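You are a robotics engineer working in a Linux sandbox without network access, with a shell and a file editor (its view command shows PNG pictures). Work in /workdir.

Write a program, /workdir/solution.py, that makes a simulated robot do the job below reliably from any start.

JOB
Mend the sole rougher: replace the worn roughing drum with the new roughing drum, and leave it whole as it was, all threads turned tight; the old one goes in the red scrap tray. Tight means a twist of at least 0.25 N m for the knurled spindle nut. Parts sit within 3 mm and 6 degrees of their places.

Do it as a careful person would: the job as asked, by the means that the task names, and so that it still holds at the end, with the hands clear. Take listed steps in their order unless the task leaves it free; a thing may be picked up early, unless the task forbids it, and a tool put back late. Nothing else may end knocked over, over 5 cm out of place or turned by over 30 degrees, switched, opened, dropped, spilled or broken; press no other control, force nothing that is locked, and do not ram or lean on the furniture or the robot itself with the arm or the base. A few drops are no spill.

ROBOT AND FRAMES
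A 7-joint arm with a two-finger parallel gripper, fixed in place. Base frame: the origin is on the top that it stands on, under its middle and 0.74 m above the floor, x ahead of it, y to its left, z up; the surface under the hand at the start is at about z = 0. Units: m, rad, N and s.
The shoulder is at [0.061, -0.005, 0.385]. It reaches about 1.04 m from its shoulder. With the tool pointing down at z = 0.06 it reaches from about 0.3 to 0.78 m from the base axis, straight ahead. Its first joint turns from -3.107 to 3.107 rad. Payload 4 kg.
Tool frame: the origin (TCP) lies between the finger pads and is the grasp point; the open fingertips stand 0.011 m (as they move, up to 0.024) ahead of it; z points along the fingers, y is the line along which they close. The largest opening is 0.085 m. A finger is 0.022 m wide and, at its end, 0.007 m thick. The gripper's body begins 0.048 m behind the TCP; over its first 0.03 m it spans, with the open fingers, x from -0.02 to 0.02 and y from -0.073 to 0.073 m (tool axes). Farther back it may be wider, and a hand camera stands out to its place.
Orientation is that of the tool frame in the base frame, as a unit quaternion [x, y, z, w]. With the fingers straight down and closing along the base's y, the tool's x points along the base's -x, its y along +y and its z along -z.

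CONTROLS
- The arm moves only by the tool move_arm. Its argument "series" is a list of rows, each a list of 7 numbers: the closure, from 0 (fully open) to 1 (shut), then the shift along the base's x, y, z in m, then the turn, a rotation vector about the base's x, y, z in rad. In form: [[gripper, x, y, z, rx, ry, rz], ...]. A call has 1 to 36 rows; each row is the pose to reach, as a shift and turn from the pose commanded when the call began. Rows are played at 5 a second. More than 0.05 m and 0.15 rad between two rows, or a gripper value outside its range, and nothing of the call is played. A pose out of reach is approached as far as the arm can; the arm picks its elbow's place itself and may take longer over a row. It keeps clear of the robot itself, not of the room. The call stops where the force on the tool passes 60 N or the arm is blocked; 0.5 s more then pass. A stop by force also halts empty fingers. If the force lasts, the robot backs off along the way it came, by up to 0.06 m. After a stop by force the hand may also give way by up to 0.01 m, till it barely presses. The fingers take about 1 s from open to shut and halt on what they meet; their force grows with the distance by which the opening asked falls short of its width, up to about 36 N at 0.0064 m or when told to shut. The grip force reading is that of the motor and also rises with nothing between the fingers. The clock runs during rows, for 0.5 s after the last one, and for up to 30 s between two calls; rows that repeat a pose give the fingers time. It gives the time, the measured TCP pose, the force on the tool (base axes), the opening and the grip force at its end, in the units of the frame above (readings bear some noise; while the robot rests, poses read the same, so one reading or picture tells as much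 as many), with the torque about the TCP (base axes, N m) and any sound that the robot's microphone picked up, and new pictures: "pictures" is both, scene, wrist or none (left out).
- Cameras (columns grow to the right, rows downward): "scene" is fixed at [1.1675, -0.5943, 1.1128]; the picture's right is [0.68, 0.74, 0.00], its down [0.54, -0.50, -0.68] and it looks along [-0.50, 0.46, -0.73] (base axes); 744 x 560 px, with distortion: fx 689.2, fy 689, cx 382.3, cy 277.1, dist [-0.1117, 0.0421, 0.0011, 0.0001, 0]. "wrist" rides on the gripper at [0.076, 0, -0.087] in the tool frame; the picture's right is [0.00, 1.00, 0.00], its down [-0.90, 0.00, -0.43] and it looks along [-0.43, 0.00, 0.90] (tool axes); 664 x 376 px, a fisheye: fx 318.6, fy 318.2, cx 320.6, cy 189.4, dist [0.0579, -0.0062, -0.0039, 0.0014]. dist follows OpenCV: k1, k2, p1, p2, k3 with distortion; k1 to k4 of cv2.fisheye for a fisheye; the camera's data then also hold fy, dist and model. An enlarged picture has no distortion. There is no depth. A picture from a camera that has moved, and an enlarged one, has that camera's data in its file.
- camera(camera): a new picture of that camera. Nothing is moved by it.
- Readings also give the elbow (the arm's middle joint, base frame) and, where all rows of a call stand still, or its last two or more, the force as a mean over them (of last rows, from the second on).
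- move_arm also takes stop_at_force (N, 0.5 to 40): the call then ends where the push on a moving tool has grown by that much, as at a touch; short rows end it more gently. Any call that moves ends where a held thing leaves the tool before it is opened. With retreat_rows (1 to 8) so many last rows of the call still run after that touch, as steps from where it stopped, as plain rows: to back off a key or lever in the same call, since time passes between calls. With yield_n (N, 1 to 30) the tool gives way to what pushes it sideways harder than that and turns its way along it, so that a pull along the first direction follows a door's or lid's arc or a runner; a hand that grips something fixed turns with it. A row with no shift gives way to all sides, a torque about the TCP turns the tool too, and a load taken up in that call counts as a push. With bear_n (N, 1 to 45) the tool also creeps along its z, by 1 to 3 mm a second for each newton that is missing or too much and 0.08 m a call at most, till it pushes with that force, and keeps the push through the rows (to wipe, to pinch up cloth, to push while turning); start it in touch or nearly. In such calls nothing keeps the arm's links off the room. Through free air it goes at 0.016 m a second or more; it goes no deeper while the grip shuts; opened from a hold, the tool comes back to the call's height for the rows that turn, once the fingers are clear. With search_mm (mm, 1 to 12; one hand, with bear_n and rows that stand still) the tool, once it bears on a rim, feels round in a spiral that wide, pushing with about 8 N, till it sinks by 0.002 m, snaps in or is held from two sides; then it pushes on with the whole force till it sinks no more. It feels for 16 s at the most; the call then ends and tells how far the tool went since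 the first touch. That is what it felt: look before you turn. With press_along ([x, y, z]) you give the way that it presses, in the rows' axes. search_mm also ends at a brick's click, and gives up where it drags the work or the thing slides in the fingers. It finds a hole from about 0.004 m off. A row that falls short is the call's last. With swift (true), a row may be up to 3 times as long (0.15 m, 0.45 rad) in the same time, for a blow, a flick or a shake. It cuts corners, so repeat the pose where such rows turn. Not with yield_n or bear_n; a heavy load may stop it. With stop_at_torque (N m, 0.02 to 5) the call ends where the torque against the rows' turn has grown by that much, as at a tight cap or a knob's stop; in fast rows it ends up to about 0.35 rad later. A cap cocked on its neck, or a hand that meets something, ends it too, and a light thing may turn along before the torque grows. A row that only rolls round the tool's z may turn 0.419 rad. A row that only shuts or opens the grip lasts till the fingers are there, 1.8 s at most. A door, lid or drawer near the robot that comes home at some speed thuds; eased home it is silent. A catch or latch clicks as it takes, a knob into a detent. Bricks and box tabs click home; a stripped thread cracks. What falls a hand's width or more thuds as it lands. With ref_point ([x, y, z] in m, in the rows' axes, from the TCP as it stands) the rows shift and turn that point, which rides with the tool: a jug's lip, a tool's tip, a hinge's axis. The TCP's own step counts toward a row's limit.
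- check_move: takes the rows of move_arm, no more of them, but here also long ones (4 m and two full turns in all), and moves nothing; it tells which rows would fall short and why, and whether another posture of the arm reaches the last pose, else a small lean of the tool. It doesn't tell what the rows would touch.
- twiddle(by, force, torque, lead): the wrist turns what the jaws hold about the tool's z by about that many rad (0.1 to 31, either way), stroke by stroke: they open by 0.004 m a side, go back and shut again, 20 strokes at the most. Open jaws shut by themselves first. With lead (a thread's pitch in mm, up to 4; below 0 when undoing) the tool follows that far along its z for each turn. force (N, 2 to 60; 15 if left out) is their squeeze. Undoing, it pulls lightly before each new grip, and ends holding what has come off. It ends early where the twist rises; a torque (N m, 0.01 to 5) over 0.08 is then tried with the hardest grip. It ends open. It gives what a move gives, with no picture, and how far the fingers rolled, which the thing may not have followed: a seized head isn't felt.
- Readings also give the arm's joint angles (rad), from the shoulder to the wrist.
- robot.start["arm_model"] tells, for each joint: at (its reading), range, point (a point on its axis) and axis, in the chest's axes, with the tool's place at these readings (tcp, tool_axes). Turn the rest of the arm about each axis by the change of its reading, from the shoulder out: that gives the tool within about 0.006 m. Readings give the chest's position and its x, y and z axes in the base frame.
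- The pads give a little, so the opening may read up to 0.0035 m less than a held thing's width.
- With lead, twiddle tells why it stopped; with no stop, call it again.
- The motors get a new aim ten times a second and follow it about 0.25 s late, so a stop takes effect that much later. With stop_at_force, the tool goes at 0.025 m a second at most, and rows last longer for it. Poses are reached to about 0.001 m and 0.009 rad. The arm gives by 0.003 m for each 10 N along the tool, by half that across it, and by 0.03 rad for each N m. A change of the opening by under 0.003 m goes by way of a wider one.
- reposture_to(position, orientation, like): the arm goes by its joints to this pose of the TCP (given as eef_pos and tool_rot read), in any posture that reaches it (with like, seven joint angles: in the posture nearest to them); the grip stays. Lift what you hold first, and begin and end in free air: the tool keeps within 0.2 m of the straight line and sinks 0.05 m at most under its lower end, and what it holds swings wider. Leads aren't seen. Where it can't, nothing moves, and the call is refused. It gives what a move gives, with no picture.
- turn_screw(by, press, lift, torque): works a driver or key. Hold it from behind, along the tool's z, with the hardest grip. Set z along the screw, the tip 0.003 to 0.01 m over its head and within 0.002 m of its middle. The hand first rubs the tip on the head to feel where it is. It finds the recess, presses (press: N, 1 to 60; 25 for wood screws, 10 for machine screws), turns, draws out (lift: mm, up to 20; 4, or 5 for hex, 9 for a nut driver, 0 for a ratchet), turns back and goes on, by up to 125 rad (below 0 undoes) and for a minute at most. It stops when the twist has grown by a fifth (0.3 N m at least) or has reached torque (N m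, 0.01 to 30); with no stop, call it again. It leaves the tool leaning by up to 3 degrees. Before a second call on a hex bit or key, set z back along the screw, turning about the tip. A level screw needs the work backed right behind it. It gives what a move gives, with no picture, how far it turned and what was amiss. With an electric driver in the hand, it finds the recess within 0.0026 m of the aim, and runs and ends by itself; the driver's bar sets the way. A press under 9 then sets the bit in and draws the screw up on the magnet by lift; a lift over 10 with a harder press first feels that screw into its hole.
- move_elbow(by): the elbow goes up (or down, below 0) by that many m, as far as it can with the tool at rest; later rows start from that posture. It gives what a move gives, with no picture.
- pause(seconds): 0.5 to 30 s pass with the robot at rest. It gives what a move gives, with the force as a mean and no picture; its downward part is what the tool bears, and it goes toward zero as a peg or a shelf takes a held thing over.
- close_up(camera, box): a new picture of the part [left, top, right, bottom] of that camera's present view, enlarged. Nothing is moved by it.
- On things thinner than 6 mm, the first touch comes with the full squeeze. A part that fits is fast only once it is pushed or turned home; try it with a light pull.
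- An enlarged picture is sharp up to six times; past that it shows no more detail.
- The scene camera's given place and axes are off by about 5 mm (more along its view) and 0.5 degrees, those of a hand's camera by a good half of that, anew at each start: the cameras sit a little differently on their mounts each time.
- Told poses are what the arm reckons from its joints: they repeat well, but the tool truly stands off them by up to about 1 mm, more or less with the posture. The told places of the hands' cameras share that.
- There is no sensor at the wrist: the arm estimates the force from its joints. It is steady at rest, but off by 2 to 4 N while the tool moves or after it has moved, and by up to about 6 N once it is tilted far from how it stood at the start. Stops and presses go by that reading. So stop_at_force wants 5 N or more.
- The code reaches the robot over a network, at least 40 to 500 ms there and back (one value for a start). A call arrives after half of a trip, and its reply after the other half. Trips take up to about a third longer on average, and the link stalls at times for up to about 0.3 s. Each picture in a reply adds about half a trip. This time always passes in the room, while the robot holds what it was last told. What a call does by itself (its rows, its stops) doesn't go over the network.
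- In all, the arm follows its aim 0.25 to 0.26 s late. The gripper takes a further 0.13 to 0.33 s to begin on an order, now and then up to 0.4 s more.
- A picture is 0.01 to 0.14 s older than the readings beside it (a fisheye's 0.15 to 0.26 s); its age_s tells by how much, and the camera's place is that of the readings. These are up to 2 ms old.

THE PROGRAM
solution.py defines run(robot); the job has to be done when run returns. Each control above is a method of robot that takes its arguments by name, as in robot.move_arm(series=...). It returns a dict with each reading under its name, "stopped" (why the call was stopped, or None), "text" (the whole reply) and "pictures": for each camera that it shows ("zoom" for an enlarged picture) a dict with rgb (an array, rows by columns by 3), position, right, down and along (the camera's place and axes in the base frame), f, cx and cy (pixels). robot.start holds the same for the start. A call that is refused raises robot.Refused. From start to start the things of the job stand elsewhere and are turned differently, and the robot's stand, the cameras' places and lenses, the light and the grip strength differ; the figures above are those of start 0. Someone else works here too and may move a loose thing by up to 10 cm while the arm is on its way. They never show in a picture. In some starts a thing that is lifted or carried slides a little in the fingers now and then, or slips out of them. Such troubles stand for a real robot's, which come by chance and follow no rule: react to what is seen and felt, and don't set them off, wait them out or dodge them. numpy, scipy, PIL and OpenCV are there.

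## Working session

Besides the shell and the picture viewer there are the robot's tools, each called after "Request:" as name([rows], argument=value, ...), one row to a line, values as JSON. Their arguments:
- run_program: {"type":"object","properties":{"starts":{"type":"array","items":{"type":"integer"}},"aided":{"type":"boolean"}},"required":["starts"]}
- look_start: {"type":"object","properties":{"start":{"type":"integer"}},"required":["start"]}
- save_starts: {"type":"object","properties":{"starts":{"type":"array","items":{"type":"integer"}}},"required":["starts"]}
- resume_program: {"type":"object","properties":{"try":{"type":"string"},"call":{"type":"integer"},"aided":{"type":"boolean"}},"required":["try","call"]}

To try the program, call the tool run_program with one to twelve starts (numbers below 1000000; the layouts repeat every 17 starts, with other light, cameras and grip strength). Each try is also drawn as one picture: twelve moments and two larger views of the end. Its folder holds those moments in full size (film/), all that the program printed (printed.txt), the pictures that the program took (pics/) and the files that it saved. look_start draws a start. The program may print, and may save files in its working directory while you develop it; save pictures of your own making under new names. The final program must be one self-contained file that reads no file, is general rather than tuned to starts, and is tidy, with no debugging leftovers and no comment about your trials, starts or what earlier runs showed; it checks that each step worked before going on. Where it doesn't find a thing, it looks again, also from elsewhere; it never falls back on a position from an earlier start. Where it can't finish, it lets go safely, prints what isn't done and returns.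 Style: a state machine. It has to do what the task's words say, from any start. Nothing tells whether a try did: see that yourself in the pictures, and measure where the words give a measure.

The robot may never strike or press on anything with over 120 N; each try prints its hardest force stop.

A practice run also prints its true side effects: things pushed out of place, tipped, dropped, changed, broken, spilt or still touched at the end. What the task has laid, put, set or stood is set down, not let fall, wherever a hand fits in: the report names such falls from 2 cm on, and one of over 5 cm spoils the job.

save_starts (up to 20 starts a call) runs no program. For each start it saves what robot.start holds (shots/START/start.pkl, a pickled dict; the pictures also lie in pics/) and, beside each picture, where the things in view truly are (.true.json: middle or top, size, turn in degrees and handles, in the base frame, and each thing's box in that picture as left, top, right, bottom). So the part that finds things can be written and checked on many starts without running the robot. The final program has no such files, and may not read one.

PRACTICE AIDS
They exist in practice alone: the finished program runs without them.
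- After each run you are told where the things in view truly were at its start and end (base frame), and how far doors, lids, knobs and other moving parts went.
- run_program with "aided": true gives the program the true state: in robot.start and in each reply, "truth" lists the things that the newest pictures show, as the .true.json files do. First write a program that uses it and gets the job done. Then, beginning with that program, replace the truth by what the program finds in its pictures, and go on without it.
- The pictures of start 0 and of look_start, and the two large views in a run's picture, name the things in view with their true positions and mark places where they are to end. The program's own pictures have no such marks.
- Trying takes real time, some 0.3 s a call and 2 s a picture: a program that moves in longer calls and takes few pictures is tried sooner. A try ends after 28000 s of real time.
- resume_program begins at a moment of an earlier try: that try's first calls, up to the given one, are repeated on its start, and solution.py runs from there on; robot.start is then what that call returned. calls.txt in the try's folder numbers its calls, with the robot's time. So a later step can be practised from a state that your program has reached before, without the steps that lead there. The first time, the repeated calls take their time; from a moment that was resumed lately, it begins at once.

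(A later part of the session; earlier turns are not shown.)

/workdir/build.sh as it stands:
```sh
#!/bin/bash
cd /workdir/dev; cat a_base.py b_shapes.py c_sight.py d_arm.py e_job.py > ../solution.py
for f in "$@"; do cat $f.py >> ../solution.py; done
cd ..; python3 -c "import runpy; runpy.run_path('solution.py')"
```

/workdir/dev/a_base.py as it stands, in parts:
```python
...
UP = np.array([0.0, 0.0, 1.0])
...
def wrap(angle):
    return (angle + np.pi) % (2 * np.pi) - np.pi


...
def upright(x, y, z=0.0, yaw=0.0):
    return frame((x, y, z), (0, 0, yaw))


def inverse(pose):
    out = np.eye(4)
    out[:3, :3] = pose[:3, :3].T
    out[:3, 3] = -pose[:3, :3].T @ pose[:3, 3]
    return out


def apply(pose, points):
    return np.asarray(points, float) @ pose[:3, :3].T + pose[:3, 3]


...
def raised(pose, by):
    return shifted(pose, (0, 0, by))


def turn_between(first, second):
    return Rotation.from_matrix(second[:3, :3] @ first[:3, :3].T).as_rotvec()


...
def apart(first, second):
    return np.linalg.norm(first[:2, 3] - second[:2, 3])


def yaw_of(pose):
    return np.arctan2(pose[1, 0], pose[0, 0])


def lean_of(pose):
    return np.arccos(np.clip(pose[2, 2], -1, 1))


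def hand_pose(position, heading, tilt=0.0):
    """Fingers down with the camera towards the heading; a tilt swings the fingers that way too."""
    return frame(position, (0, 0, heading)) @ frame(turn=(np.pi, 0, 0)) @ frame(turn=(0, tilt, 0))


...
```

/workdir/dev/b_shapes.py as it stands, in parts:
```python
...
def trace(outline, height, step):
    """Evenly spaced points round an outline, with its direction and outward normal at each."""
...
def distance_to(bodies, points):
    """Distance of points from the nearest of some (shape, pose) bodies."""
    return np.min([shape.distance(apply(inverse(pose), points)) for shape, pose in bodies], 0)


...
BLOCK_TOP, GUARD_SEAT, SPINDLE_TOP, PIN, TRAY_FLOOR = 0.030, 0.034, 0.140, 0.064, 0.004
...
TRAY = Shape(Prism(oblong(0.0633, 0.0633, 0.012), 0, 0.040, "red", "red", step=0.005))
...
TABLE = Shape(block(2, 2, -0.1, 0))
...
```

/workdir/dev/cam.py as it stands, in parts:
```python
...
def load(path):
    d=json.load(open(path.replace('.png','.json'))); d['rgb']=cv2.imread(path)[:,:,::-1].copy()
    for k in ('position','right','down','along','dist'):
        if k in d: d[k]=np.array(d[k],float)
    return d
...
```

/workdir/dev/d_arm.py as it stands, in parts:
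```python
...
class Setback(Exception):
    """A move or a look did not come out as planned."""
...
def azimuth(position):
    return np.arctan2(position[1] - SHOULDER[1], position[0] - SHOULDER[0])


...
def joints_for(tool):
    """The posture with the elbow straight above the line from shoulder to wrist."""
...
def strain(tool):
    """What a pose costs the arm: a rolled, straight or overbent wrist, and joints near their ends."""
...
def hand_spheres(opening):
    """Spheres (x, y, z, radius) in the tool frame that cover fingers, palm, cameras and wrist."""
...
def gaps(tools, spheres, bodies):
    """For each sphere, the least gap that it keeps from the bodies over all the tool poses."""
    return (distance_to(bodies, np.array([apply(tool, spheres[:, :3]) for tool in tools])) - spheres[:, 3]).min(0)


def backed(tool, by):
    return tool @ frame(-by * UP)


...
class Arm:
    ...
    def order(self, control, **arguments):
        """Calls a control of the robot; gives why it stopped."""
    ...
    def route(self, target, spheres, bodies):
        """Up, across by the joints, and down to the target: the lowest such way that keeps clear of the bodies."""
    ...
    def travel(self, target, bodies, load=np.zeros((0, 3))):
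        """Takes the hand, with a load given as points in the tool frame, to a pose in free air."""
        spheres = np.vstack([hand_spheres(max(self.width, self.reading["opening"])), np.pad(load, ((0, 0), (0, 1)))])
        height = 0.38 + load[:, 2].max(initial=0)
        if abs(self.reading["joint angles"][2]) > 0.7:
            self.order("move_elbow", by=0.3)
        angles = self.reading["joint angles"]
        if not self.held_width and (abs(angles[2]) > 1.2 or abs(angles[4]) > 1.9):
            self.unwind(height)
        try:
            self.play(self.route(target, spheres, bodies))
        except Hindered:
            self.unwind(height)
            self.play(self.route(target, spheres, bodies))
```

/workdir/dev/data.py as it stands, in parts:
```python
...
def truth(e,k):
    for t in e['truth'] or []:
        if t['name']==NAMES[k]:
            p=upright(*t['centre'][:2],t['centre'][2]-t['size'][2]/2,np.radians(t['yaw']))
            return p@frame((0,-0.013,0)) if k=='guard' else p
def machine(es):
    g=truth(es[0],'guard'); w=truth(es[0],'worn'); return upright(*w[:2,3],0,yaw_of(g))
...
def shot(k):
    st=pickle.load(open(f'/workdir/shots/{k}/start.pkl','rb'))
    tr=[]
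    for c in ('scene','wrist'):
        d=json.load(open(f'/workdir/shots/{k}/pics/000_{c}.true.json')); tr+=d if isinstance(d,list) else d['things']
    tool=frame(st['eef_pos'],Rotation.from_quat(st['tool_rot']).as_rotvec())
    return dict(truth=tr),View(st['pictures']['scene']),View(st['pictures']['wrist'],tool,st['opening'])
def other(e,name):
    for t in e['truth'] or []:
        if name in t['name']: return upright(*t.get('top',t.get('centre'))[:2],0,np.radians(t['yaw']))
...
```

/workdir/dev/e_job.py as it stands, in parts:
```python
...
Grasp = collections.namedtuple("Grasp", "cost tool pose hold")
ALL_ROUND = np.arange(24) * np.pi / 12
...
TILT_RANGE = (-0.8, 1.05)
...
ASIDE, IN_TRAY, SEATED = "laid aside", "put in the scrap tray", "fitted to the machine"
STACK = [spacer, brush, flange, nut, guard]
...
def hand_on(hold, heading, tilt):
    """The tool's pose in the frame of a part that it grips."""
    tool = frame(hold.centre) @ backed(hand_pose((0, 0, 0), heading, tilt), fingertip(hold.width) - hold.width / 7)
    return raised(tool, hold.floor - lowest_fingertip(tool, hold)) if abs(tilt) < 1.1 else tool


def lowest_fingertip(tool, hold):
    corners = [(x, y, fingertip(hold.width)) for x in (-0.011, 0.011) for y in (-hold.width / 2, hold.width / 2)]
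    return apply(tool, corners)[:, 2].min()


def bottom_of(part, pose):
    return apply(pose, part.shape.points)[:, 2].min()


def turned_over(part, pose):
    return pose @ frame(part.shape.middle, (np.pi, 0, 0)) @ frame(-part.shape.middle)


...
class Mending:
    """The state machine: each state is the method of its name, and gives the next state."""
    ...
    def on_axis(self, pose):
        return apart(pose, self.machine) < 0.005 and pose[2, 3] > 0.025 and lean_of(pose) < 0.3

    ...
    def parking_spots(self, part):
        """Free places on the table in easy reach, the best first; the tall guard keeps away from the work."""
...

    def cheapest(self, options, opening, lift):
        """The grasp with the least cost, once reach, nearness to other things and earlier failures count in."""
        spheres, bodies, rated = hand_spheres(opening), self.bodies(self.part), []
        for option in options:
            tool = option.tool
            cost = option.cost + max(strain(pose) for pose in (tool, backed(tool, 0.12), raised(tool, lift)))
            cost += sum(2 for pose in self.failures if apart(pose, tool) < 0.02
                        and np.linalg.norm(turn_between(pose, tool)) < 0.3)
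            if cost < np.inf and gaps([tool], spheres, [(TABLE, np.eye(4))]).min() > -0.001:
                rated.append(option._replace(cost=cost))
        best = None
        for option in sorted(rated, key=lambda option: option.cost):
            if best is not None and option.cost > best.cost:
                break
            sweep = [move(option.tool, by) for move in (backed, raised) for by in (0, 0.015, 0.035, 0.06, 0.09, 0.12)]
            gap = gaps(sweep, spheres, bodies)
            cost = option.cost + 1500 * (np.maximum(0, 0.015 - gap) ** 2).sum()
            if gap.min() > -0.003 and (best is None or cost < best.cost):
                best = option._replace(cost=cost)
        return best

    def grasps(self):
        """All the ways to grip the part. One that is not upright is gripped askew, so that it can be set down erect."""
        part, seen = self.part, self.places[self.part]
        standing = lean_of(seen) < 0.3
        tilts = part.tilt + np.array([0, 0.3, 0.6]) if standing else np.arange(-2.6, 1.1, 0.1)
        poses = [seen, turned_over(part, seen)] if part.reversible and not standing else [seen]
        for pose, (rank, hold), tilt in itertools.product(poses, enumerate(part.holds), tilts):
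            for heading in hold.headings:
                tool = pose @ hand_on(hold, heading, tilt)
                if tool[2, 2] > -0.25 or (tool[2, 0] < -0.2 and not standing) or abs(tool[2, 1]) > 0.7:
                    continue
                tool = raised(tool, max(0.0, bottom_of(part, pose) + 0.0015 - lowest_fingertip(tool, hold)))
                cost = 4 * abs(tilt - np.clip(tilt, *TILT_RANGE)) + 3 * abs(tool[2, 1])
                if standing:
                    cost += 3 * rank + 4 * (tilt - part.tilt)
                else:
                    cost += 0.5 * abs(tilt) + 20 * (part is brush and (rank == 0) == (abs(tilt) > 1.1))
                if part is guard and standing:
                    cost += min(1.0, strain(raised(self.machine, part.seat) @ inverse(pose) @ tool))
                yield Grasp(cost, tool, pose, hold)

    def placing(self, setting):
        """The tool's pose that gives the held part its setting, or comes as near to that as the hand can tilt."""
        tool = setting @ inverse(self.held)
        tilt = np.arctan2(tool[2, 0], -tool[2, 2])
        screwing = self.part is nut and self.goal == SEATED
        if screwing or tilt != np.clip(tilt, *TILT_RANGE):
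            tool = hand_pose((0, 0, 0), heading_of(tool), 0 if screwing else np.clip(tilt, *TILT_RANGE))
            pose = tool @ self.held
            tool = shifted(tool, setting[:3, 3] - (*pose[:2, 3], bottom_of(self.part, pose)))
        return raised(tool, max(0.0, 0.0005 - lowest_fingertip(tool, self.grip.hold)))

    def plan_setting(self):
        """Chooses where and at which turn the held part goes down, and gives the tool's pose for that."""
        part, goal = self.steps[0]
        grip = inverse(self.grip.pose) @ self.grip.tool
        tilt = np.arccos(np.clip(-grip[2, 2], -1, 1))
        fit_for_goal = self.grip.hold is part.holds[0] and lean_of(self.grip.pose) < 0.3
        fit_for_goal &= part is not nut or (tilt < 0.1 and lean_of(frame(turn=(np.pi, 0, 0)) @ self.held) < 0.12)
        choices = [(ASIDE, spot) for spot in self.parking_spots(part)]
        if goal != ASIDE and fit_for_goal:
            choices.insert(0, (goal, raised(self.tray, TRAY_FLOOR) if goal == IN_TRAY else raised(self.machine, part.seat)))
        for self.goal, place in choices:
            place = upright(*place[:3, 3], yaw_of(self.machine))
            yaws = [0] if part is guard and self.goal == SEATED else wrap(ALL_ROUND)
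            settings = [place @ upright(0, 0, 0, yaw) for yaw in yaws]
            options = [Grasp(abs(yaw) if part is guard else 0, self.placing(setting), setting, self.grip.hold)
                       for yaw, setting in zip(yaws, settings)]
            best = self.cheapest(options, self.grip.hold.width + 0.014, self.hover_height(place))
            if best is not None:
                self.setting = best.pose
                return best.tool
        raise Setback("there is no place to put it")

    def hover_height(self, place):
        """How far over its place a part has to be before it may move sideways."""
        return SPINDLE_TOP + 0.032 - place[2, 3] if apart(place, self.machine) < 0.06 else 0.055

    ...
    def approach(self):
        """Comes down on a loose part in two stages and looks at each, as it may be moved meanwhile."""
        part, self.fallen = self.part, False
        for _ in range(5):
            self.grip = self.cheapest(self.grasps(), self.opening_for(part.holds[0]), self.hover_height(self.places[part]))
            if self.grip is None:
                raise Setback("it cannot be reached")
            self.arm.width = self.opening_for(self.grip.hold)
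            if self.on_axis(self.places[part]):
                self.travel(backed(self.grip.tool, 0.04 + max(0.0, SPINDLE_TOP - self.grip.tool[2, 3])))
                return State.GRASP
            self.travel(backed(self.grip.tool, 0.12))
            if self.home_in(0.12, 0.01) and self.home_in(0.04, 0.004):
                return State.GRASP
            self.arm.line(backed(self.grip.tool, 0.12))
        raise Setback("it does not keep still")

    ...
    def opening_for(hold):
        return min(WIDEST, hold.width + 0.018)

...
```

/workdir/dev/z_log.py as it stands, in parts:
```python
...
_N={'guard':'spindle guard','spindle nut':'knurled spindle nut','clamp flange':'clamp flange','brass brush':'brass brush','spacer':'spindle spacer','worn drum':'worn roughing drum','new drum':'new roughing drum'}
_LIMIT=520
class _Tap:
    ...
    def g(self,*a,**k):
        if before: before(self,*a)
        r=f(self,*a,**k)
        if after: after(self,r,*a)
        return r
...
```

```bash
cd /workdir && python3 - <<'E'
import pickle
st=pickle.load(open('shots/1/start.pkl','rb'))
for j in st['arm_model']['joints'] if 'joints' in st['arm_model'] else st['arm_model']: print(j)
E
grep -n 'move_elbow' -B2 -A1 runs/016_start1/trace.txt | sed -n 1,16p | cut -c1-260; sed -n '/STATE grasp guard/,/STATE approach brass/p' runs/016_start1/trace.txt | cut -c1-300
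```

```text
at
range
point
axis
slides
tcp
tool_axes
1-STATE survey guard laid aside
2:  1 move_elbow[0] t=3.4 p=[0.4737, 0.0255, 0.3848] F=[-1.8, 0.0, 0.4] w=0.0853 g=0.0 q=[-0.41, 0.34, -0.64, 1.59, 0.21, 1.28, 2.88] ['out of reach, approached as far as the arm can: row 1']
3-  2 move_arm[20] t=8.2 p=[0.4216, 0.0084, 0.3852] F=[0.3, -1.3, -0.3] w=0.0853 g=0.1 q=[-0.18, 0.17, -0.24, 1.75, 0.04, 1.23, 0.71] 
--
12-  11 move_arm[4] t=28.8 p=[0.3685, -0.0044, 0.3797] F=[-0.4, -0.3, -0.4] w=0.0853 g=0.0 q=[-0.69, 0.07, -0.71, 1.89, 0.05, 1.19, 1.52] 
13-  12 move_arm[2 wrist] t=29.9 p=[0.3677, -0.0046, 0.3796] F=[0.1, 0.3, 0.4] w=0.0853 g=0.0 q=[-0.69, 0.08, -0.71, 1.89, 0.05, 1.2, 1.52] 
14:  13 move_elbow[0] t=31.1 p=[0.3676, -0.0046, 0.3796] F=[0.0, 0.1, 0.3] w=0.0853 g=0.0 q=[-0.69, 0.08, -0.71, 1.89, 0.05, 1.2, 1.52] ['out of reach, approached as far as the arm can: row 1']
15-  14 move_arm[14] t=34.7 p=[0.3679, -0.0046, 0.3798] F=[-0.3, -1.7, 1.1] w=0.0853 g=0.0 q=[-0.56, 0.06, -0.57, 1.89, 0.04, 1.2, -0.04] 
--
55-  36 move_arm[2] t=279.8 p=[0.37, -0.0054, 0.1988] F=[-0.2, -0.1, 1.0] w=0.0359 g=24.2 q=[-0.88, 0.84, -1.34, 2.2, 1.01, 1.01, 2.94] 
56-STATE carry spindle nut laid aside
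57:  37 move_elbow[0] t=281.2 p=[0.3702, -0.0054, 0.1988] F=[-0.2, 0.1, 1.9] w=0.0359 g=24.4 q=[-0.84, 0.73, -1.21, 2.2, 0.92, 0.89, 3.05] ['out of reach, approached as far as the arm can: row 1']
58-  38 move_arm[20] t=286.0 p=[0.4025, -0.0826, 0.1605] F=[0.3, 0.3, 0.5] w=0.0359 g=24.6 q=[-0.69, 0.62, -0.62, 2.13, 0.65, 0.6, 1.35] 
--
162-  98 move_arm[3] t=406.0 p=[0.3704, -0.0051, 0.2015] F=[0.9, -0.2, 1.4] w=0.0848 g=0.0 q=[0.65, 0.46, 0.89, 2.26, -0.58, 0.67, -0.66] 
163-  99 move_arm[5] t=407.7 p=[0.3704, -0.0054, 0.271] F=[1.1, 1.3, 1.9] w=0.0848 g=0.1 q=[0.86, 0.3, 1.09, 2.16, -0.35, 0.87, -0.87] 
STATE grasp guard laid aside
  grip cost 0.01 [0.02, 0.39, 0.0, 2.25, 0.0, 0.5, -0.03]
  17 move_arm[1] t=45.9 p=[0.3707, 0.007, 0.2192] F=[0.8, -1.5, 1.7] w=0.0317 g=0.0 q=[-0.41, 0.37, -0.54, 2.2, 0.31, 0.64, -0.36] 
  18 move_arm[7] t=48.0 p=[0.3704, 0.0063, 0.1884] F=[-0.8, -0.5, 2.2] w=0.0317 g=0.1 q=[-0.35, 0.44, -0.47, 2.24, 0.39, 0.54, -0.43] 
  19 move_arm[3] t=50.6 p=[0.3704, 0.0064, 0.1886] F=[-1.5, 0.1, 2.0] w=0.014 g=22.5 q=[-0.35, 0.44, -0.47, 2.24, 0.39, 0.54, -0.43] 
STATE lift guard laid aside
  20 move_arm[10] t=53.4 p=[0.37, 0.0064, 0.3272] F=[1.2, 0.1, -1.6] w=0.014 g=22.6 q=[-0.52, 0.14, -0.6, 2.01, 0.1, 1.01, -0.13] 
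STATE carry guard laid aside
  21 move_arm[12] t=56.7 p=[0.6708, 0.1053, 0.21] F=[-0.2, -0.6, 0.4] w=0.014 g=22.3 q=[-0.03, 0.96, -0.47, 1.06, 0.41, 1.2, -0.41] 
  22 move_arm[2 wrist] t=57.9 p=[0.6708, 0.1053, 0.2095] F=[-0.6, -0.4, 0.1] w=0.014 g=22.9 q=[-0.03, 0.96, -0.47, 1.06, 0.41, 1.2, -0.41] 
  HELD carry guard 0.84 shift=[-0.2 -0.2 -0.5] err=[ 1.   0.2 -1.4] lean=0.2/0 yaw=-0.7
STATE lower guard laid aside
  23 move_arm[2] t=59.4 p=[0.6712, 0.1058, 0.1692] F=[-0.9, 0.4, 0.8] w=0.014 g=22.6 q=[-0.04, 1.01, -0.47, 1.1, 0.44, 1.13, -0.43] 
  24 move_arm[5] t=61.3 p=[0.6716, 0.1062, 0.1545] F=[-0.2, -1.2, 2.0] w=0.014 g=23.2 q=[-0.03, 1.03, -0.46, 1.11, 0.44, 1.09, -0.43] ["stopped in row 5: the force on the tool changed by as much as was asked; the commanded pose now lies on the row's line, as far along as the tool got"]
STATE release guard laid aside
  25 move_arm[3] t=63.1 p=[0.671, 0.1058, 0.1543] F=[0.1, -0.5, 1.6] w=0.0283 g=0.0 q=[-0.03, 1.02, -0.46, 1.12, 0.44, 1.09, -0.43] 
  26 move_arm[2] t=64.3 p=[0.671, 0.106, 0.175] F=[-0.5, -0.6, 1.5] w=0.0283 g=0.0 q=[-0.03, 1.0, -0.47, 1.1, 0.43, 1.13, -0.42] 
  27 move_arm[2] t=65.5 p=[0.6709, 0.1058, 0.2242] F=[-0.5, -1.2, 0.0] w=0.0283 g=0.1 q=[-0.03, 0.94, -0.48, 1.05, 0.4, 1.23, -0.4] 
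  28 move_arm[2 wrist] t=66.6 p=[0.671, 0.1059, 0.2244] F=[-0.1, -1.5, 0.8] w=0.0283 g=0.0 q=[-0.03, 0.94, -0.48, 1.04, 0.4, 1.23, -0.4] 
  SIGHT release guard 0.85 err=[ 0.6 -0.4 -1.6] lean=0.0/0 yaw=-0.1
STATE choose guard laid aside
STATE approach spindle nut laid aside
  29 move_arm[11] t=70.0 p=[0.3695, -0.0055, 0.1948] F=[0.6, 0.0, 0.8] w=0.0543 g=0.0 q=[-0.43, 0.43, -0.53, 2.23, 0.41, 0.57, -0.41] 
STATE grasp spindle nut laid aside
  grip cost 0.44 [-0.02, 0.49, 0.0, 2.28, 0.0, 0.37, 0.01]
  30 move_arm[1] t=71.0 p=[0.3704, -0.0054, 0.1843] F=[-0.5, 0.2, 1.2] w=0.0543 g=0.1 q=[-0.4, 0.46, -0.5, 2.24, 0.43, 0.54, -0.44] 
  31 move_arm[6] t=72.9 p=[0.3708, -0.0047, 0.1545] F=[0.0, 0.2, 1.4] w=0.0543 g=0.0 q=[-0.33, 0.53, -0.41, 2.27, 0.51, 0.44, -0.5] 
STATE unscrew spindle nut laid aside
  32 twiddle[0] t=135.4 p=[0.3699, -0.0049, 0.1596] F=[0.1, -0.5, 1.0] w=0.0543 g=0.1 q=[-0.8, 0.86, -1.19, 2.26, 1.14, 0.88, 2.85] ['fingers rolled: -13.439', 'strokes: 5']
  33 twiddle[0] t=206.6 p=[0.3703, -0.005, 0.1632] F=[-1.5, -0.3, 0.4] w=0.0543 g=0.1 q=[-0.79, 0.83, -1.15, 2.24, 1.08, 0.86, 2.9] ['fingers rolled: -12.566', 'strokes: 5']
  34 twiddle[0] t=277.2 p=[0.37, -0.0053, 0.172] F=[-0.3, 0.5, 0.2] w=0.0359 g=38.7 q=[-0.8, 0.8, -1.16, 2.23, 1.03, 0.86, 2.95] ['fingers rolled: -12.566', 'strokes: 5', 'stopped: it has come off its thread and is still held']
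  35 move_arm[3] t=278.7 p=[0.37, -0.0053, 0.1718] F=[-0.4, 0.6, 0.6] w=0.0359 g=24.3 q=[-0.8, 0.8, -1.16, 2.23, 1.03, 0.86, 2.95] 
STATE lift spindle nut laid aside
  36 move_arm[2] t=279.8 p=[0.37, -0.0054, 0.1988] F=[-0.2, -0.1, 1.0] w=0.0359 g=24.2 q=[-0.88, 0.84, -1.34, 2.2, 1.01, 1.01, 2.94] 
STATE carry spindle nut laid aside
  37 move_elbow[0] t=281.2 p=[0.3702, -0.0054, 0.1988] F=[-0.2, 0.1, 1.9] w=0.0359 g=24.4 q=[-0.84, 0.73, -1.21, 2.2, 0.92, 0.89, 3.05] ['out of reach, approached as far as the arm can: row 1']
  38 move_arm[20] t=286.0 p=[0.4025, -0.0826, 0.1605] F=[0.3, 0.3, 0.5] w=0.0359 g=24.6 q=[-0.69, 0.62, -0.62, 2.13, 0.65, 0.6, 1.35] 
  39 move_arm[19] t=290.5 p=[0.3999, -0.1651, 0.0815] F=[0.5, -0.3, -0.6] w=0.0359 g=24.4 q=[-0.44, 0.75, 0.02, 2.1, -0.04, 0.29, -0.03] 
  40 move_arm[2 wrist] t=291.7 p=[0.4002, -0.1651, 0.0819] F=[0.4, -0.8, 0.2] w=0.0359 g=24.1 q=[-0.44, 0.75, 0.02, 2.1, -0.04, 0.29, -0.03] 
  HELD carry spindle nut 0.72 shift=[-0.6  0.1  5.9] err=[-0.3 -0.1 -1.9] lean=0.8/0 yaw=17.4
STATE lower spindle nut laid aside
  41 move_arm[3] t=293.6 p=[0.4003, -0.1653, 0.047] F=[-0.3, -0.5, 0.9] w=0.0359 g=24.5 q=[-0.39, 0.84, 0.08, 2.09, -0.18, 0.21, -0.22] 
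  42 move_arm[5] t=295.4 p=[0.4007, -0.1655, 0.0313] F=[-0.4, -0.1, 2.4] w=0.0359 g=24.5 q=[-0.4, 0.89, 0.06, 2.09, -0.19, 0.17, -0.21] ["stopped in row 5: the force on the tool changed by as much as was asked; the commanded pose now lies on the row's line, as far along as the tool got"]
STATE release spindle nut laid aside
  43 move_arm[3] t=297.1 p=[0.4007, -0.1654, 0.0313] F=[-0.6, -0.1, 1.8] w=0.0504 g=0.0 q=[-0.4, 0.89, 0.06, 2.09, -0.19, 0.17, -0.21] 
  44 move_arm[2] t=298.3 p=[0.4012, -0.1643, 0.0515] F=[-0.4, -0.1, 1.1] w=0.0504 g=0.1 q=[-0.38, 0.83, 0.08, 2.09, -0.18, 0.22, -0.22] 
  45 move_arm[2] t=299.5 p=[0.4012, -0.1637, 0.1018] F=[-0.4, -1.3, 0.7] w=0.0504 g=0.1 q=[-0.35, 0.7, 0.12, 2.1, -0.17, 0.35, -0.23] 
  46 move_arm[2 wrist] t=300.7 p=[0.4011, -0.1639, 0.1013] F=[-0.4, -1.1, 0.7] w=0.0504 g=0.0 q=[-0.35, 0.7, 0.12, 2.1, -0.17, 0.35, -0.23] 
  SIGHT release spindle nut 0.84 err=[ 0.7  0.6 -1.2] lean=0.0/0 yaw=-17.2
STATE choose spindle nut laid aside
STATE approach clamp flange laid aside
  47 move_arm[8] t=303.4 p=[0.3706, -0.0048, 0.1809] F=[-0.9, -0.6, 1.0] w=0.0585 g=0.1 q=[-0.06, 0.41, -0.05, 2.26, 0.05, 0.47, -0.03] 
STATE grasp clamp flange laid aside
  grip cost 0.07 [-0.02, 0.53, 0.0, 2.29, 0.0, 0.32, 0.01]
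  48 move_arm[1] t=304.4 p=[0.3704, -0.0057, 0.1711] F=[-0.5, -1.1, 2.8] w=0.0585 g=0.0 q=[-0.06, 0.44, -0.05, 2.27, 0.05, 0.44, -0.03] 
  49 move_arm[7] t=306.6 p=[0.3701, -0.0055, 0.1403] F=[-0.5, -1.7, 0.8] w=0.0585 g=0.1 q=[-0.05, 0.53, -0.04, 2.29, 0.06, 0.32, -0.04] 
  50 move_arm[3] t=308.5 p=[0.3702, -0.0055, 0.1406] F=[-0.3, -1.5, 1.1] w=0.04 g=19.3 q=[-0.05, 0.53, -0.04, 2.29, 0.06, 0.32, -0.04] 
STATE lift clamp flange laid aside
  51 move_arm[4] t=310.1 p=[0.3702, -0.0053, 0.1969] F=[-1.4, -0.4, 0.4] w=0.04 g=18.5 q=[-0.07, 0.37, -0.06, 2.24, 0.04, 0.53, -0.03] 
STATE carry clamp flange laid aside
  52 move_arm[8] t=312.7 p=[0.5609, -0.0257, 0.0792] F=[-0.2, -0.4, 1.4] w=0.04 g=18.5 q=[-0.08, 0.89, -0.04, 1.66, 0.05, 0.59, 0.01] 
  53 move_arm[2 wrist] t=313.9 p=[0.5606, -0.0256, 0.0795] F=[-0.3, 0.0, 0.7] w=0.04 g=19.3 q=[-0.08, 0.89, -0.04, 1.66, 0.05, 0.59, 0.01] 
  HELD carry clamp flange 0.69 shift=[ 1.5  0.1 -1.6] err=[2.  0.2 1. ] lean=1.3/0
STATE lower clamp flange laid aside
  54 move_arm[2] t=315.3 p=[0.5595, -0.0264, 0.0387] F=[0.0, -0.4, 1.7] w=0.04 g=19.0 q=[-0.05, 0.97, -0.01, 1.65, 0.06, 0.52, -0.0] 
  55 move_arm[5] t=317.0 p=[0.5599, -0.0257, 0.0247] F=[-0.5, 0.2, 3.3] w=0.04 g=19.3 q=[-0.05, 1.0, -0.01, 1.65, 0.06, 0.5, -0.01] ["stopped in row 5: the force on the tool changed by as much as was asked; the commanded pose now lies on the row's line, as far along as the tool got"]
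STATE release clamp flange laid aside
  56 move_arm[3] t=318.8 p=[0.5599, -0.0257, 0.0247] F=[-0.2, 0.5, 2.4] w=0.0543 g=0.1 q=[-0.04, 1.0, -0.0, 1.64, 0.06, 0.51, -0.01] 
  57 move_arm[2] t=320.0 p=[0.5593, -0.0255, 0.0453] F=[-0.7, -0.1, 0.3] w=0.0543 g=0.0 q=[-0.04, 0.96, -0.01, 1.65, 0.06, 0.55, -0.01] 
  58 move_arm[2] t=321.2 p=[0.5605, -0.0238, 0.0952] F=[-0.4, -1.3, 1.0] w=0.0543 g=0.0 q=[-0.04, 0.86, -0.01, 1.65, 0.05, 0.64, -0.01] 
  59 move_arm[2 wrist] t=322.3 p=[0.5603, -0.0241, 0.0946] F=[0.0, -1.8, 1.0] w=0.0543 g=0.1 q=[-0.04, 0.87, -0.01, 1.65, 0.05, 0.65, -0.01] 
  SIGHT release clamp flange 0.69 err=[ 1.  -0.4  0.1] lean=0.0/0
STATE choose clamp flange laid aside
STATE approach brass brush laid aside
```

```bash
cd /workdir && python3 - <<'E'
import pickle
st=pickle.load(open('shots/1/start.pkl','rb'))
print(st['arm_model']['range'])
E
python3 - <<'E'
import re
p='/workdir/dev/e_job.py'; s=open(p).read()
old=s[s.index("    def cheapest(self"):s.index("    def placing(self")]
new='''    def cheapest(self, options, opening, lift):
        """The grasp with the least cost, once reach, nearness to other things and earlier failures count in."""
        spheres, bodies, rated = hand_spheres(opening), self.bodies(self.part), []
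        for option in options:
            tool = option.tool
            cost = option.cost + max(strain(pose) for pose in (tool, backed(tool, 0.12), raised(tool, lift)))
            cost += sum(2 for pose in self.failures if apart(pose, tool) < 0.02
                        and np.linalg.norm(turn_between(pose, tool)) < 0.3)
            if cost < np.inf and gaps([tool], spheres, [(TABLE, np.eye(4))]).min() > -0.001:
                rated.append(option._replace(cost=cost))
        best = None
        for option in sorted(rated, key=lambda option: option.cost):
            if best is not None and option.cost > best.cost:
                break
            sweep = [move(option.tool, by) for move in (backed, raised) for by in (0, 0.015, 0.035, 0.06, 0.09, 0.12)]
            gap = gaps(sweep, spheres, bodies)
            cost = option.cost + 1500 * (np.maximum(0, 0.015 - gap) ** 2).sum()
            if gap.min() > -0.003 and (best is None or cost < best.cost):
                best = option._replace(cost=cost)
        return best

    def destination(self):
        part, goal = self.steps[0]
        return raised(self.tray, TRAY_FLOOR) if goal == IN_TRAY else raised(self.machine, part.seat)

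    def best_setting(self, place, hold, tool_for):
        """The easiest turn at which to set the part on a place; tool_for gives the tool's pose for a pose of the part."""
        keyed = self.part is guard
        yaws = [0] if keyed and self.on_axis(place) else wrap(ALL_ROUND)
        settings = [upright(*place[:3, 3], yaw_of(self.machine) + yaw) for yaw in yaws]
        options = [Grasp(keyed * abs(yaw), tool_for(setting), setting, hold) for yaw, setting in zip(yaws, settings)]
        return self.cheapest(options, hold.width + 0.014, self.hover_height(place))

    def upright_grasps(self):
        """The ways to grip the standing part, at a cost that counts in how well they serve at its destination."""
        part, pose = self.part, self.places[self.part]
        for hold, extra, sign in itertools.product(part.holds, (0, 0.3, 0.6), (1, -1)):
            tilt, onward = sign * (part.tilt + extra), 0.0
            for heading in hold.headings:
                grip = hand_on(hold, heading, tilt)
                if (self.steps[0][1] != ASIDE or part is guard) and (part is guard or heading == 0):
                    best = self.best_setting(self.destination(), hold, lambda setting: setting @ grip)
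                    onward = 6.0 if best is None else best.cost
                cost = 3 * (hold is not part.holds[0]) + 4 * extra + 0.5 * (tilt < 0) + onward
                yield Grasp(cost + 4 * abs(tilt - np.clip(tilt, *TILT_RANGE)), pose @ grip, pose, hold)

    def askew_grasps(self):
        """The ways to grip a part that is not upright, best such that it can be set down erect."""
        part, seen = self.part, self.places[self.part]
        poses = [seen, turned_over(part, seen)] if part.reversible else [seen]
        for pose, hold, tilt in itertools.product(poses, part.holds, np.arange(-2.6, 1.1, 0.1)):
            for heading in hold.headings:
                tool = pose @ hand_on(hold, heading, tilt)
                if tool[2, 2] < -0.25 and tool[2, 0] > -0.2 and abs(tool[2, 1]) < 0.7:
                    tool = raised(tool, max(0.0, bottom_of(part, pose) + 0.0015 - lowest_fingertip(tool, hold)))
                    cost = 4 * abs(tilt - np.clip(tilt, *TILT_RANGE)) + 3 * abs(tool[2, 1]) + 0.5 * abs(tilt)
                    unsuited = part is brush and (hold is part.holds[0]) == (abs(tilt) > 1.1)
                    yield Grasp(cost + 20 * unsuited, tool, pose, hold)

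    def plan_grasp(self):
        pose = self.places[self.part]
        options = self.upright_grasps() if lean_of(pose) < 0.3 else self.askew_grasps()
        self.grip = self.cheapest(options, self.opening_for(self.part.holds[0]), self.hover_height(pose))
        if self.grip is None:
            raise Setback("it cannot be reached")

'''
s=s.replace(old,new)
old=s[s.index("        choices = [(ASIDE, spot) for spot"):s.index("            if best is not None:\n                self.setting")]
new='''        choices = [(goal, self.destination())] if goal != ASIDE and fit_for_goal else []
        for self.goal, place in choices + [(ASIDE, spot) for spot in self.parking_spots(part)]:
            best = self.best_setting(place, self.grip.hold, self.placing)
'''
s=s.replace(old,new)
old=s[s.index("            self.grip = self.cheapest(self.grasps()"):s.index("            self.arm.width = self.opening_for(self.grip.hold)")]
s=s.replace(old,"            self.plan_grasp()\n")
open(p,'w').write(s)
p='/workdir/dev/d_arm.py'; s=open(p).read()
s=s.replace('''        if abs(self.reading["joint angles"][2]) > 0.7:
            self.order("move_elbow", by=0.3)
''','')
open(p,'w').write(s)
E
cat > dev/plan.py <<'E'
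exec(open('/workdir/dev/data.py').read())
import sys
class R: start=dict(eef_pos=[.4,0,.4],tool_rot=[0,1,0,0],opening=.085)
def setup(k):
    e,sc,wr=shot(k)
    m=Mending(R); g=truth(e,'guard'); m.machine=upright(*g[:2,3],0,yaw_of(g)); m.tray=other(e,'tray')
    L=other(e,'leaflet'); m.leaflet=L
    m.places={p:raised(m.machine,p.seat) for p in [worn_drum,*STACK]}; m.places[new_drum]=truth(e,'new')
    x, y = np.meshgrid(np.arange(-0.45, 0.45, 0.01), np.arange(-0.32, 0.2, 0.01))
    cells = apply(m.machine, np.column_stack([x.ravel(), y.ravel(), np.zeros(x.size)]))
    bare=(distance_to(m.bodies()+[(TRAY,m.tray)],cells+.003*UP)>0.005)&(y.ravel()>-.245)
    bare=np.pad(bare.reshape(x.shape),1).astype(np.uint8)
    m.spots,m.room=cells,0.01*cv2.distanceTransform(bare,cv2.DIST_L2,5)[1:-1,1:-1].ravel()
    def go(target):
        load=np.zeros((0,3)) if m.held is None else apply(m.held,m.part.shape.points[::5])
        sp=np.vstack([hand_spheres(m.arm.width),np.pad(load,((0,0),(0,1)))])
        m.arm.reading={'joint angles':joints_for(m.arm.aim)}
        try: n=len(m.arm.route(target,sp,[(TABLE,np.eye(4)),*m.bodies()]))
        except Hindered: n='NOWAY'
        m.arm.aim=target; return n
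    return m,go
def tilt(t): return np.arctan2(t[2,0],-t[2,2])
if __name__=='__main__':
  for k in map(int,sys.argv[1:]):
    m,go=setup(k); print('==',k,m.machine[:2,3],'tray',m.tray[:2,3],'drum',m.places[new_drum][:2,3])
    m.arm.aim=hand_pose(m.machine[:3,3]+.38*UP,azimuth(m.machine[:3,3]))
    while m.steps:
        t=time.time()
        try:
            m.plan_grasp(); g=m.grip; m.arm.width=m.opening_for(g.hold)
            n1=go(backed(g.tool,.12)); m.held=inverse(g.tool)@g.pose; del m.places[m.part]
            m.arm.aim=raised(g.tool,m.hover_height(g.pose))
            tool=m.plan_setting(); n2=go(raised(tool,m.hover_height(m.setting)))
        except Setback as e: print('   FAIL',m.part.name,e); break
        bad=m.goal!=m.steps[0][1] or 'NOWAY' in (n1,n2)
        if bad or 'drum' in m.part.name or g.cost>2.5 or strain(tool)>1.2: print('  ',m.part.name,m.goal,'BAD' if bad else '','cost %.2f tilt %.2f'%(g.cost,tilt(g.tool)),joints_for(g.tool)[[1,3,5,6]],'->',joints_for(tool)[[1,3,5,6]],n1,n2,'%.1fs'%(time.time()-t))
        m.places[m.part]=m.setting; m.held=None; m.arm.aim=backed(tool,.07); m.steps.pop(0)
E
(python3 dev/plan.py 0 1 2 3 4 5 6 7 8 > /tmp/p1.txt 2>&1 & python3 dev/plan.py 9 10 11 12 13 14 15 16 > /tmp/p2.txt 2>&1; wait); cat /tmp/p1.txt /tmp/p2.txt
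```

```text
[[-3.05433, 3.05433], [-2.19911, 2.19911], [-3.05433, 3.05433], [0.03491, 2.53073], [-3.05433, 3.05433], [-2.04204, 2.04204], [-3.05433, 3.05433]]
== 0 [ 0.47 -0.  ] tray [0.72 0.05] drum [ 0.63 -0.12]
   worn drum put in the scrap tray  cost 1.25 tilt -0.61 [1.15 1.25 1.35 0.01] -> [ 1.39  0.78  1.2  -1.06] 8 15 0.2s
   new drum fitted to the machine  cost 0.63 tilt -0.61 [ 1.34  0.93  1.25 -0.79] -> [1.15 1.25 1.35 0.01] 7 15 0.1s
== 1 [ 0.37 -0.  ] tray [ 0.74 -0.09] drum [ 0.51 -0.14]
   worn drum put in the scrap tray  cost 1.30 tilt -0.61 [1.02 1.67 1.06 0.01] -> [ 1.22  1.25  0.67 -1.18] 6 21 0.2s
   new drum fitted to the machine  cost 0.55 tilt -0.61 [ 1.29  1.05  1.38 -0.29] -> [1.02 1.67 1.06 0.01] 16 9 0.1s
== 2 [ 0.37 -0.06] tray [ 0.64 -0.07] drum [ 0.47 -0.18]
   worn drum put in the scrap tray  cost 1.26 tilt -0.61 [ 1.02  1.66  1.08 -0.03] -> [1.15 1.46 0.77 0.82] 7 19 0.2s
   new drum fitted to the machine  cost 0.58 tilt -0.61 [ 1.05  2.    0.61 -0.17] -> [ 1.02  1.66  1.08 -0.03] 39 22 0.2s
== 3 [0.53 0.  ] tray [0.33 0.  ] drum [0.43 0.14]
   worn drum put in the scrap tray  cost 1.19 tilt -0.61 [ 1.18  1.16  1.34 -0.41] -> [ 1.05  1.86  0.83 -0.09] 8 10 0.1s
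   new drum fitted to the machine  cost 0.64 tilt -0.61 [1.05 2.01 0.63 0.14] -> [ 1.18  1.16  1.34 -0.41] 26 34 0.2s
== 4 [ 0.48 -0.14] tray [ 0.24 -0.23] drum [0.33 0.01]
   worn drum put in the scrap tray  cost 1.14 tilt -0.61 [ 1.19  1.15  1.39 -0.23] -> [1.08 1.75 0.92 0.09] 6 11 0.1s
   new drum fitted to the machine  cost 0.54 tilt -0.61 [1.07 1.8  0.88 0.02] -> [ 1.19  1.15  1.39 -0.23] 14 12 0.1s
== 5 [ 0.   -0.53] tray [ 0.01 -0.33] drum [ 0.2 -0.4]
   worn drum put in the scrap tray  cost 1.26 tilt -0.61 [ 1.2   1.11  1.26 -0.66] -> [ 1.03  2.12  0.6  -0.02] 20 33 0.2s
   new drum fitted to the machine  cost 0.64 tilt -0.61 [1.25 1.17 1.32 0.15] -> [ 1.2   1.11  1.26 -0.66] 10 20 0.2s
== 6 [ 0.42 -0.21] tray [ 0.62 -0.13] drum [ 0.56 -0.36]
   worn drum put in the scrap tray  cost 1.26 tilt -0.61 [ 1.16  1.23  1.36 -0.  ] -> [1.07 1.76 0.54 0.56] 6 29 0.2s
   new drum fitted to the machine  cost 0.64 tilt -0.61 [ 1.12  1.6   0.52 -0.78] -> [ 1.16  1.23  1.36 -0.  ] 47 27 0.2s
== 7 [ 0.42 -0.06] tray [ 0.65 -0.04] drum [0.38 0.07]
   worn drum put in the scrap tray  cost 1.23 tilt -0.61 [ 1.08  1.46  1.21 -0.04] -> [1.25 1.16 1.03 0.87] 8 18 0.2s
   new drum fitted to the machine  cost 0.54 tilt -0.61 [1.12 1.61 1.01 0.13] -> [ 1.08  1.46  1.21 -0.04] 8 11 0.1s
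== 8 [ 0.37 -0.06] tray [ 0.69 -0.11] drum [ 0.49 -0.19]
   worn drum put in the scrap tray  cost 1.27 tilt -0.61 [ 1.02  1.66  1.08 -0.03] -> [ 1.11  1.6   0.48 -0.81] 6 26 0.3s
   new drum fitted to the machine  cost 0.58 tilt -0.61 [ 1.25  1.17  1.26 -0.43] -> [ 1.02  1.66  1.08 -0.03] 15 10 0.1s
== 9 [ 0.37 -0.06] tray [ 0.58 -0.18] drum [ 0.39 -0.17]
   worn drum put in the scrap tray  cost 1.22 tilt -0.61 [ 1.02  1.66  1.08 -0.03] -> [ 1.22  1.24  1.05 -0.74] 6 15 0.2s
   new drum fitted to the machine  cost 0.54 tilt -0.61 [ 1.16  1.45  1.12 -0.2 ] -> [ 1.02  1.66  1.08 -0.03] 7 10 0.1s
== 10 [0.32 0.14] tray [0.6  0.21] drum [ 0.62 -0.01]
   worn drum put in the scrap tray  cost 1.22 tilt -0.61 [1.   1.72 1.03 0.  ] -> [ 1.29  1.03  1.18 -0.79] 10 15 0.2s
   new drum fitted to the machine  cost 0.62 tilt -0.61 [ 1.36  0.87  1.36 -0.67] -> [1.   1.72 1.03 0.  ] 8 18 0.2s
== 11 [ 0.42 -0.15] tray [ 0.6  -0.21] drum [ 0.81 -0.2 ]
   worn drum put in the scrap tray  cost 1.22 tilt -0.61 [ 1.12  1.34  1.29 -0.05] -> [ 1.27  1.09  1.14 -0.8 ] 9 13 0.2s
   new drum fitted to the machine  cost 0.75 tilt -0.61 [ 1.42  0.71  0.88 -1.56] -> [ 1.12  1.34  1.29 -0.05] 6 18 0.1s
== 12 [0.32 0.14] tray [0.54 0.12] drum [ 0.54 -0.03]
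   worn drum put in the scrap tray  cost 1.21 tilt -0.61 [1.   1.72 1.03 0.  ] -> [1.18 1.35 1.05 0.59] 10 10 0.2s
   new drum fitted to the machine  cost 0.59 tilt -0.61 [ 1.06  1.88  0.63 -0.35] -> [1.   1.72 1.03 0.  ] 32 24 0.2s
== 13 [ 0.42 -0.21] tray [ 0.7  -0.21] drum [ 0.59 -0.4 ]
   worn drum put in the scrap tray  cost 1.31 tilt -0.61 [ 1.16  1.23  1.36 -0.  ] -> [1.43 0.66 1.27 1.09] 20 17 0.2s
   new drum fitted to the machine  cost 0.66 tilt -0.61 [ 1.13  1.55  0.43 -0.89] -> [ 1.16  1.23  1.36 -0.  ] 44 28 0.2s
== 14 [ 0.47 -0.15] tray [ 0.69 -0.11] drum [ 0.64 -0.34]
   worn drum put in the scrap tray  cost 1.28 tilt -0.61 [1.18 1.16 1.4  0.18] -> [ 1.17  1.4   0.66 -0.99] 6 27 0.2s
   new drum fitted to the machine  cost 0.70 tilt -0.61 [ 1.46  0.61  1.3  -1.08] -> [1.18 1.16 1.4  0.18] 9 20 0.1s
== 15 [ 0.45 -0.16] tray [0.37 0.01] drum [ 0.51 -0.07]
   worn drum put in the scrap tray  cost 1.16 tilt -0.61 [1.17 1.21 1.37 0.06] -> [1.07 1.77 0.89 0.17] 10 11 0.2s
   new drum fitted to the machine  cost 0.58 tilt -0.61 [1.24 1.18 1.26 0.37] -> [1.17 1.21 1.37 0.06] 7 11 0.1s
== 16 [ 0.42 -0.06] tray [ 0.69 -0.03] drum [ 0.69 -0.15]
   worn drum put in the scrap tray  cost 1.30 tilt -0.61 [ 1.08  1.46  1.21 -0.04] -> [1.24 1.18 0.91 1.  ] 7 20 0.2s
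   new drum fitted to the machine  cost 0.90 tilt -0.61 [1.36 0.88 1.14 1.03] -> [ 1.08  1.46  1.21 -0.04] 4 19 0.2s
```

```bash
cd /workdir && sed -i 's/4 \* extra + 0.5 \* (tilt < 0) + onward/4 * extra + 2 * (tilt < 0) + onward/' dev/e_job.py && python3 dev/plan.py 0 3 4 5 6 7 11 13 14 15 16 | grep -v '^==' | cut -c1-150 && sed -i 's/^_LIMIT=520/_LIMIT=400/' dev/z_log.py && ./build.sh z_log
cat > tr.sh <<'E'
#!/bin/bash
grep -v '^  [0-9]* \(move_arm\|twiddle\|reposture\)' $1/trace.txt | grep -v '^STATE \(choose\|lift\|carry\|grasp\|release\|lower\)' | cut -c1-${2:-200}
E
chmod +x tr.sh
```

```text
   worn drum put in the scrap tray  cost 2.28 tilt 0.61 [ 1.01  1.69  0.93 -2.7 ] -> [1.39 0.78 1.2  2.08] 22 35 0.2s
   new drum fitted to the machine  cost 1.73 tilt 0.61 [ 1.2   1.33  0.88 -2.3 ] -> [ 1.01  1.69  0.93 -2.7 ] 33 9 0.1s
   worn drum put in the scrap tray  cost 2.69 tilt -0.61 [ 1.18  1.16  1.34 -0.41] -> [ 1.05  1.86  0.83 -0.09] 8 10 0.1s
   new drum fitted to the machine  cost 2.14 tilt -0.61 [1.05 2.01 0.63 0.14] -> [ 1.18  1.16  1.34 -0.41] 26 34 0.2s
   worn drum put in the scrap tray  cost 2.64 tilt -0.61 [ 1.19  1.15  1.39 -0.23] -> [1.08 1.75 0.92 0.09] 6 11 0.1s
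   new drum fitted to the machine  cost 2.04 tilt -0.61 [1.07 1.8  0.88 0.02] -> [ 1.19  1.15  1.39 -0.23] 14 12 0.1s
   worn drum put in the scrap tray  cost 2.76 tilt -0.61 [ 1.2   1.11  1.26 -0.66] -> [ 1.03  2.12  0.6  -0.02] 20 33 0.2s
   new drum fitted to the machine  cost 2.14 tilt -0.61 [1.25 1.17 1.32 0.15] -> [ 1.2   1.11  1.26 -0.66] 10 20 0.1s
   worn drum put in the scrap tray  cost 2.31 tilt 0.61 [1.01 1.67 0.94 2.69] -> [1.1  1.64 0.63 2.45] 17 9 0.1s
   new drum fitted to the machine  cost 1.67 tilt 0.61 [1.24 1.21 0.91 2.19] -> [1.01 1.67 0.94 2.69] 9 10 0.1s
   worn drum put in the scrap tray  cost 2.73 tilt -0.61 [ 1.08  1.46  1.21 -0.04] -> [1.25 1.16 1.03 0.87] 8 18 0.1s
   new drum fitted to the machine  cost 2.04 tilt -0.61 [1.12 1.61 1.01 0.13] -> [ 1.08  1.46  1.21 -0.04] 8 11 0.1s
   worn drum put in the scrap tray  cost 2.72 tilt -0.61 [ 1.12  1.34  1.29 -0.05] -> [ 1.27  1.09  1.14 -0.8 ] 9 13 0.1s
   new drum fitted to the machine  cost 2.25 tilt -0.61 [ 1.42  0.71  0.88 -1.56] -> [ 1.12  1.34  1.29 -0.05] 6 18 0.1s
   worn drum put in the scrap tray  cost 2.29 tilt 0.61 [1.01 1.67 0.94 2.69] -> [ 1.43  0.66  1.27 -2.05] 29 34 0.3s
   new drum fitted to the machine  cost 1.65 tilt 0.61 [1.18 1.39 0.6  2.1 ] -> [1.01 1.67 0.94 2.69] 32 11 0.1s
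   worn drum put in the scrap tray  cost 1.95 tilt 0.61 [1.01 1.68 0.9  2.63] -> [1.17 1.4  0.66 2.15] 19 10 0.1s
   new drum fitted to the machine  cost 1.35 tilt 0.61 [ 1.24  1.19  0.78 -2.02] -> [1.01 1.68 0.9  2.63] 28 32 0.2s
   worn drum put in the scrap tray  cost 2.66 tilt -0.61 [1.17 1.21 1.37 0.06] -> [1.07 1.77 0.89 0.17] 10 11 0.1s
   new drum fitted to the machine  cost 2.08 tilt -0.61 [1.24 1.18 1.26 0.37] -> [1.17 1.21 1.37 0.06] 7 11 0.1s
   worn drum put in the scrap tray  cost 2.80 tilt -0.61 [ 1.08  1.46  1.21 -0.04] -> [1.24 1.18 0.91 1.  ] 7 20 0.1s
   new drum fitted to the machine  cost 2.40 tilt -0.61 [1.36 0.88 1.14 1.03] -> [ 1.08  1.46  1.21 -0.04] 4 19 0.2s
```

Request:
run_program(starts=[1,6], aided=true)

```text
start 1: the program ran to its end; ended at 936 s after 275 calls; force stops 0; side effects: none; picture: runs/017_start1/film.png
truly, at the start (base frame, m): new roughing drum middle [0.505, -0.136, 0.018], turned -64.0 degrees; brass brush middle [0.37, -0.005, 0.104], turned 0.0 degrees; clamp flange middle [0.37, -0.005, 0.122], turned 0.0 degrees; spindle guard middle [0.37, 0.008, 0.107], turned 0.0 degrees; knurled spindle nut middle [0.37, -0.005, 0.137], turned 0.0 degrees; worn roughing drum middle [0.37, -0.005, 0.06], turned 0.0 degrees; red scrap tray top [0.742, -0.086, 0.004], turned 27.0 degrees; leaflet middle [0.36, 0.201, 0.133], turned 2.0 degrees
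truly, at the end (base frame, m): new roughing drum middle [0.371, -0.005, 0.06], turned -8.0 degrees; brass brush middle [0.37, -0.005, 0.104], turned 3.0 degrees; clamp flange middle [0.369, -0.005, 0.122], turned -1.0 degrees; spindle guard middle [0.37, 0.008, 0.107], turned 0.0 degrees; knurled spindle nut middle [0.37, -0.005, 0.137], turned 129.0 degrees; worn roughing drum middle [0.741, -0.087, 0.022], turned -135.0 degrees; red scrap tray top [0.744, -0.087, 0.004], turned 27.0 degrees; leaflet middle [0.36, 0.201, 0.133], turned 2.0 degrees
call 44 release (spindle nut): a pose is out of reach
call 46 hunt (spindle nut): a pose is out of reach
call 48 hunt (spindle nut): a pose is out of reach
call 50 hunt (spindle nut): a pose is out of reach
call 52 hunt (spindle nut): a pose is out of reach
call 54 hunt (spindle nut): a pose is out of reach
call 56 hunt (spindle nut): a pose is out of reach
call 58 hunt (spindle nut): a pose is out of reach
call 60 hunt (spindle nut): a pose is out of reach
call 170 lower (spacer): it has not come to rest in its place
call 189 lift (brass brush): it has left the fingers
The sole rougher is mended.
cpu 39

start 6: the program ran to its end; ended at 764 s after 213 calls; force stops 0; side effects: none; picture: runs/017_start6/film.png
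truly, at the start (base frame, m): new roughing drum middle [0.564, -0.363, 0.018], turned 69.0 degrees; brass brush middle [0.42, -0.205, 0.104], turned 0.0 degrees; clamp flange middle [0.42, -0.205, 0.122], turned 0.0 degrees; spindle guard middle [0.42, -0.192, 0.107], turned 0.0 degrees; knurled spindle nut middle [0.42, -0.205, 0.137], turned 0.0 degrees; worn roughing drum middle [0.42, -0.205, 0.06], turned 0.0 degrees; red scrap tray top [0.616, -0.127, 0.004], turned 36.0 degrees; leaflet middle [0.495, 0.122, 0.133], turned -3.0 degrees; red scrap tray middle [0.616, -0.127, 0.02], turned 36.0 degrees
truly, at the end (base frame, m): new roughing drum middle [0.421, -0.205, 0.06], turned -113.0 degrees; brass brush middle [0.42, -0.205, 0.104], turned 9.0 degrees; clamp flange middle [0.42, -0.204, 0.122], turned 6.0 degrees; spindle guard middle [0.421, -0.192, 0.107], turned 0.0 degrees; knurled spindle nut middle [0.42, -0.205, 0.137], turned 164.0 degrees; worn roughing drum middle [0.616, -0.125, 0.022], turned -29.0 degrees; red scrap tray top [0.618, -0.127, 0.004], turned 36.0 degrees; red scrap tray middle [0.618, -0.127, 0.02], turned 36.0 degrees; leaflet middle [0.495, 0.122, 0.133], turned -3.0 degrees
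The sole rougher is mended.
cpu 13
```

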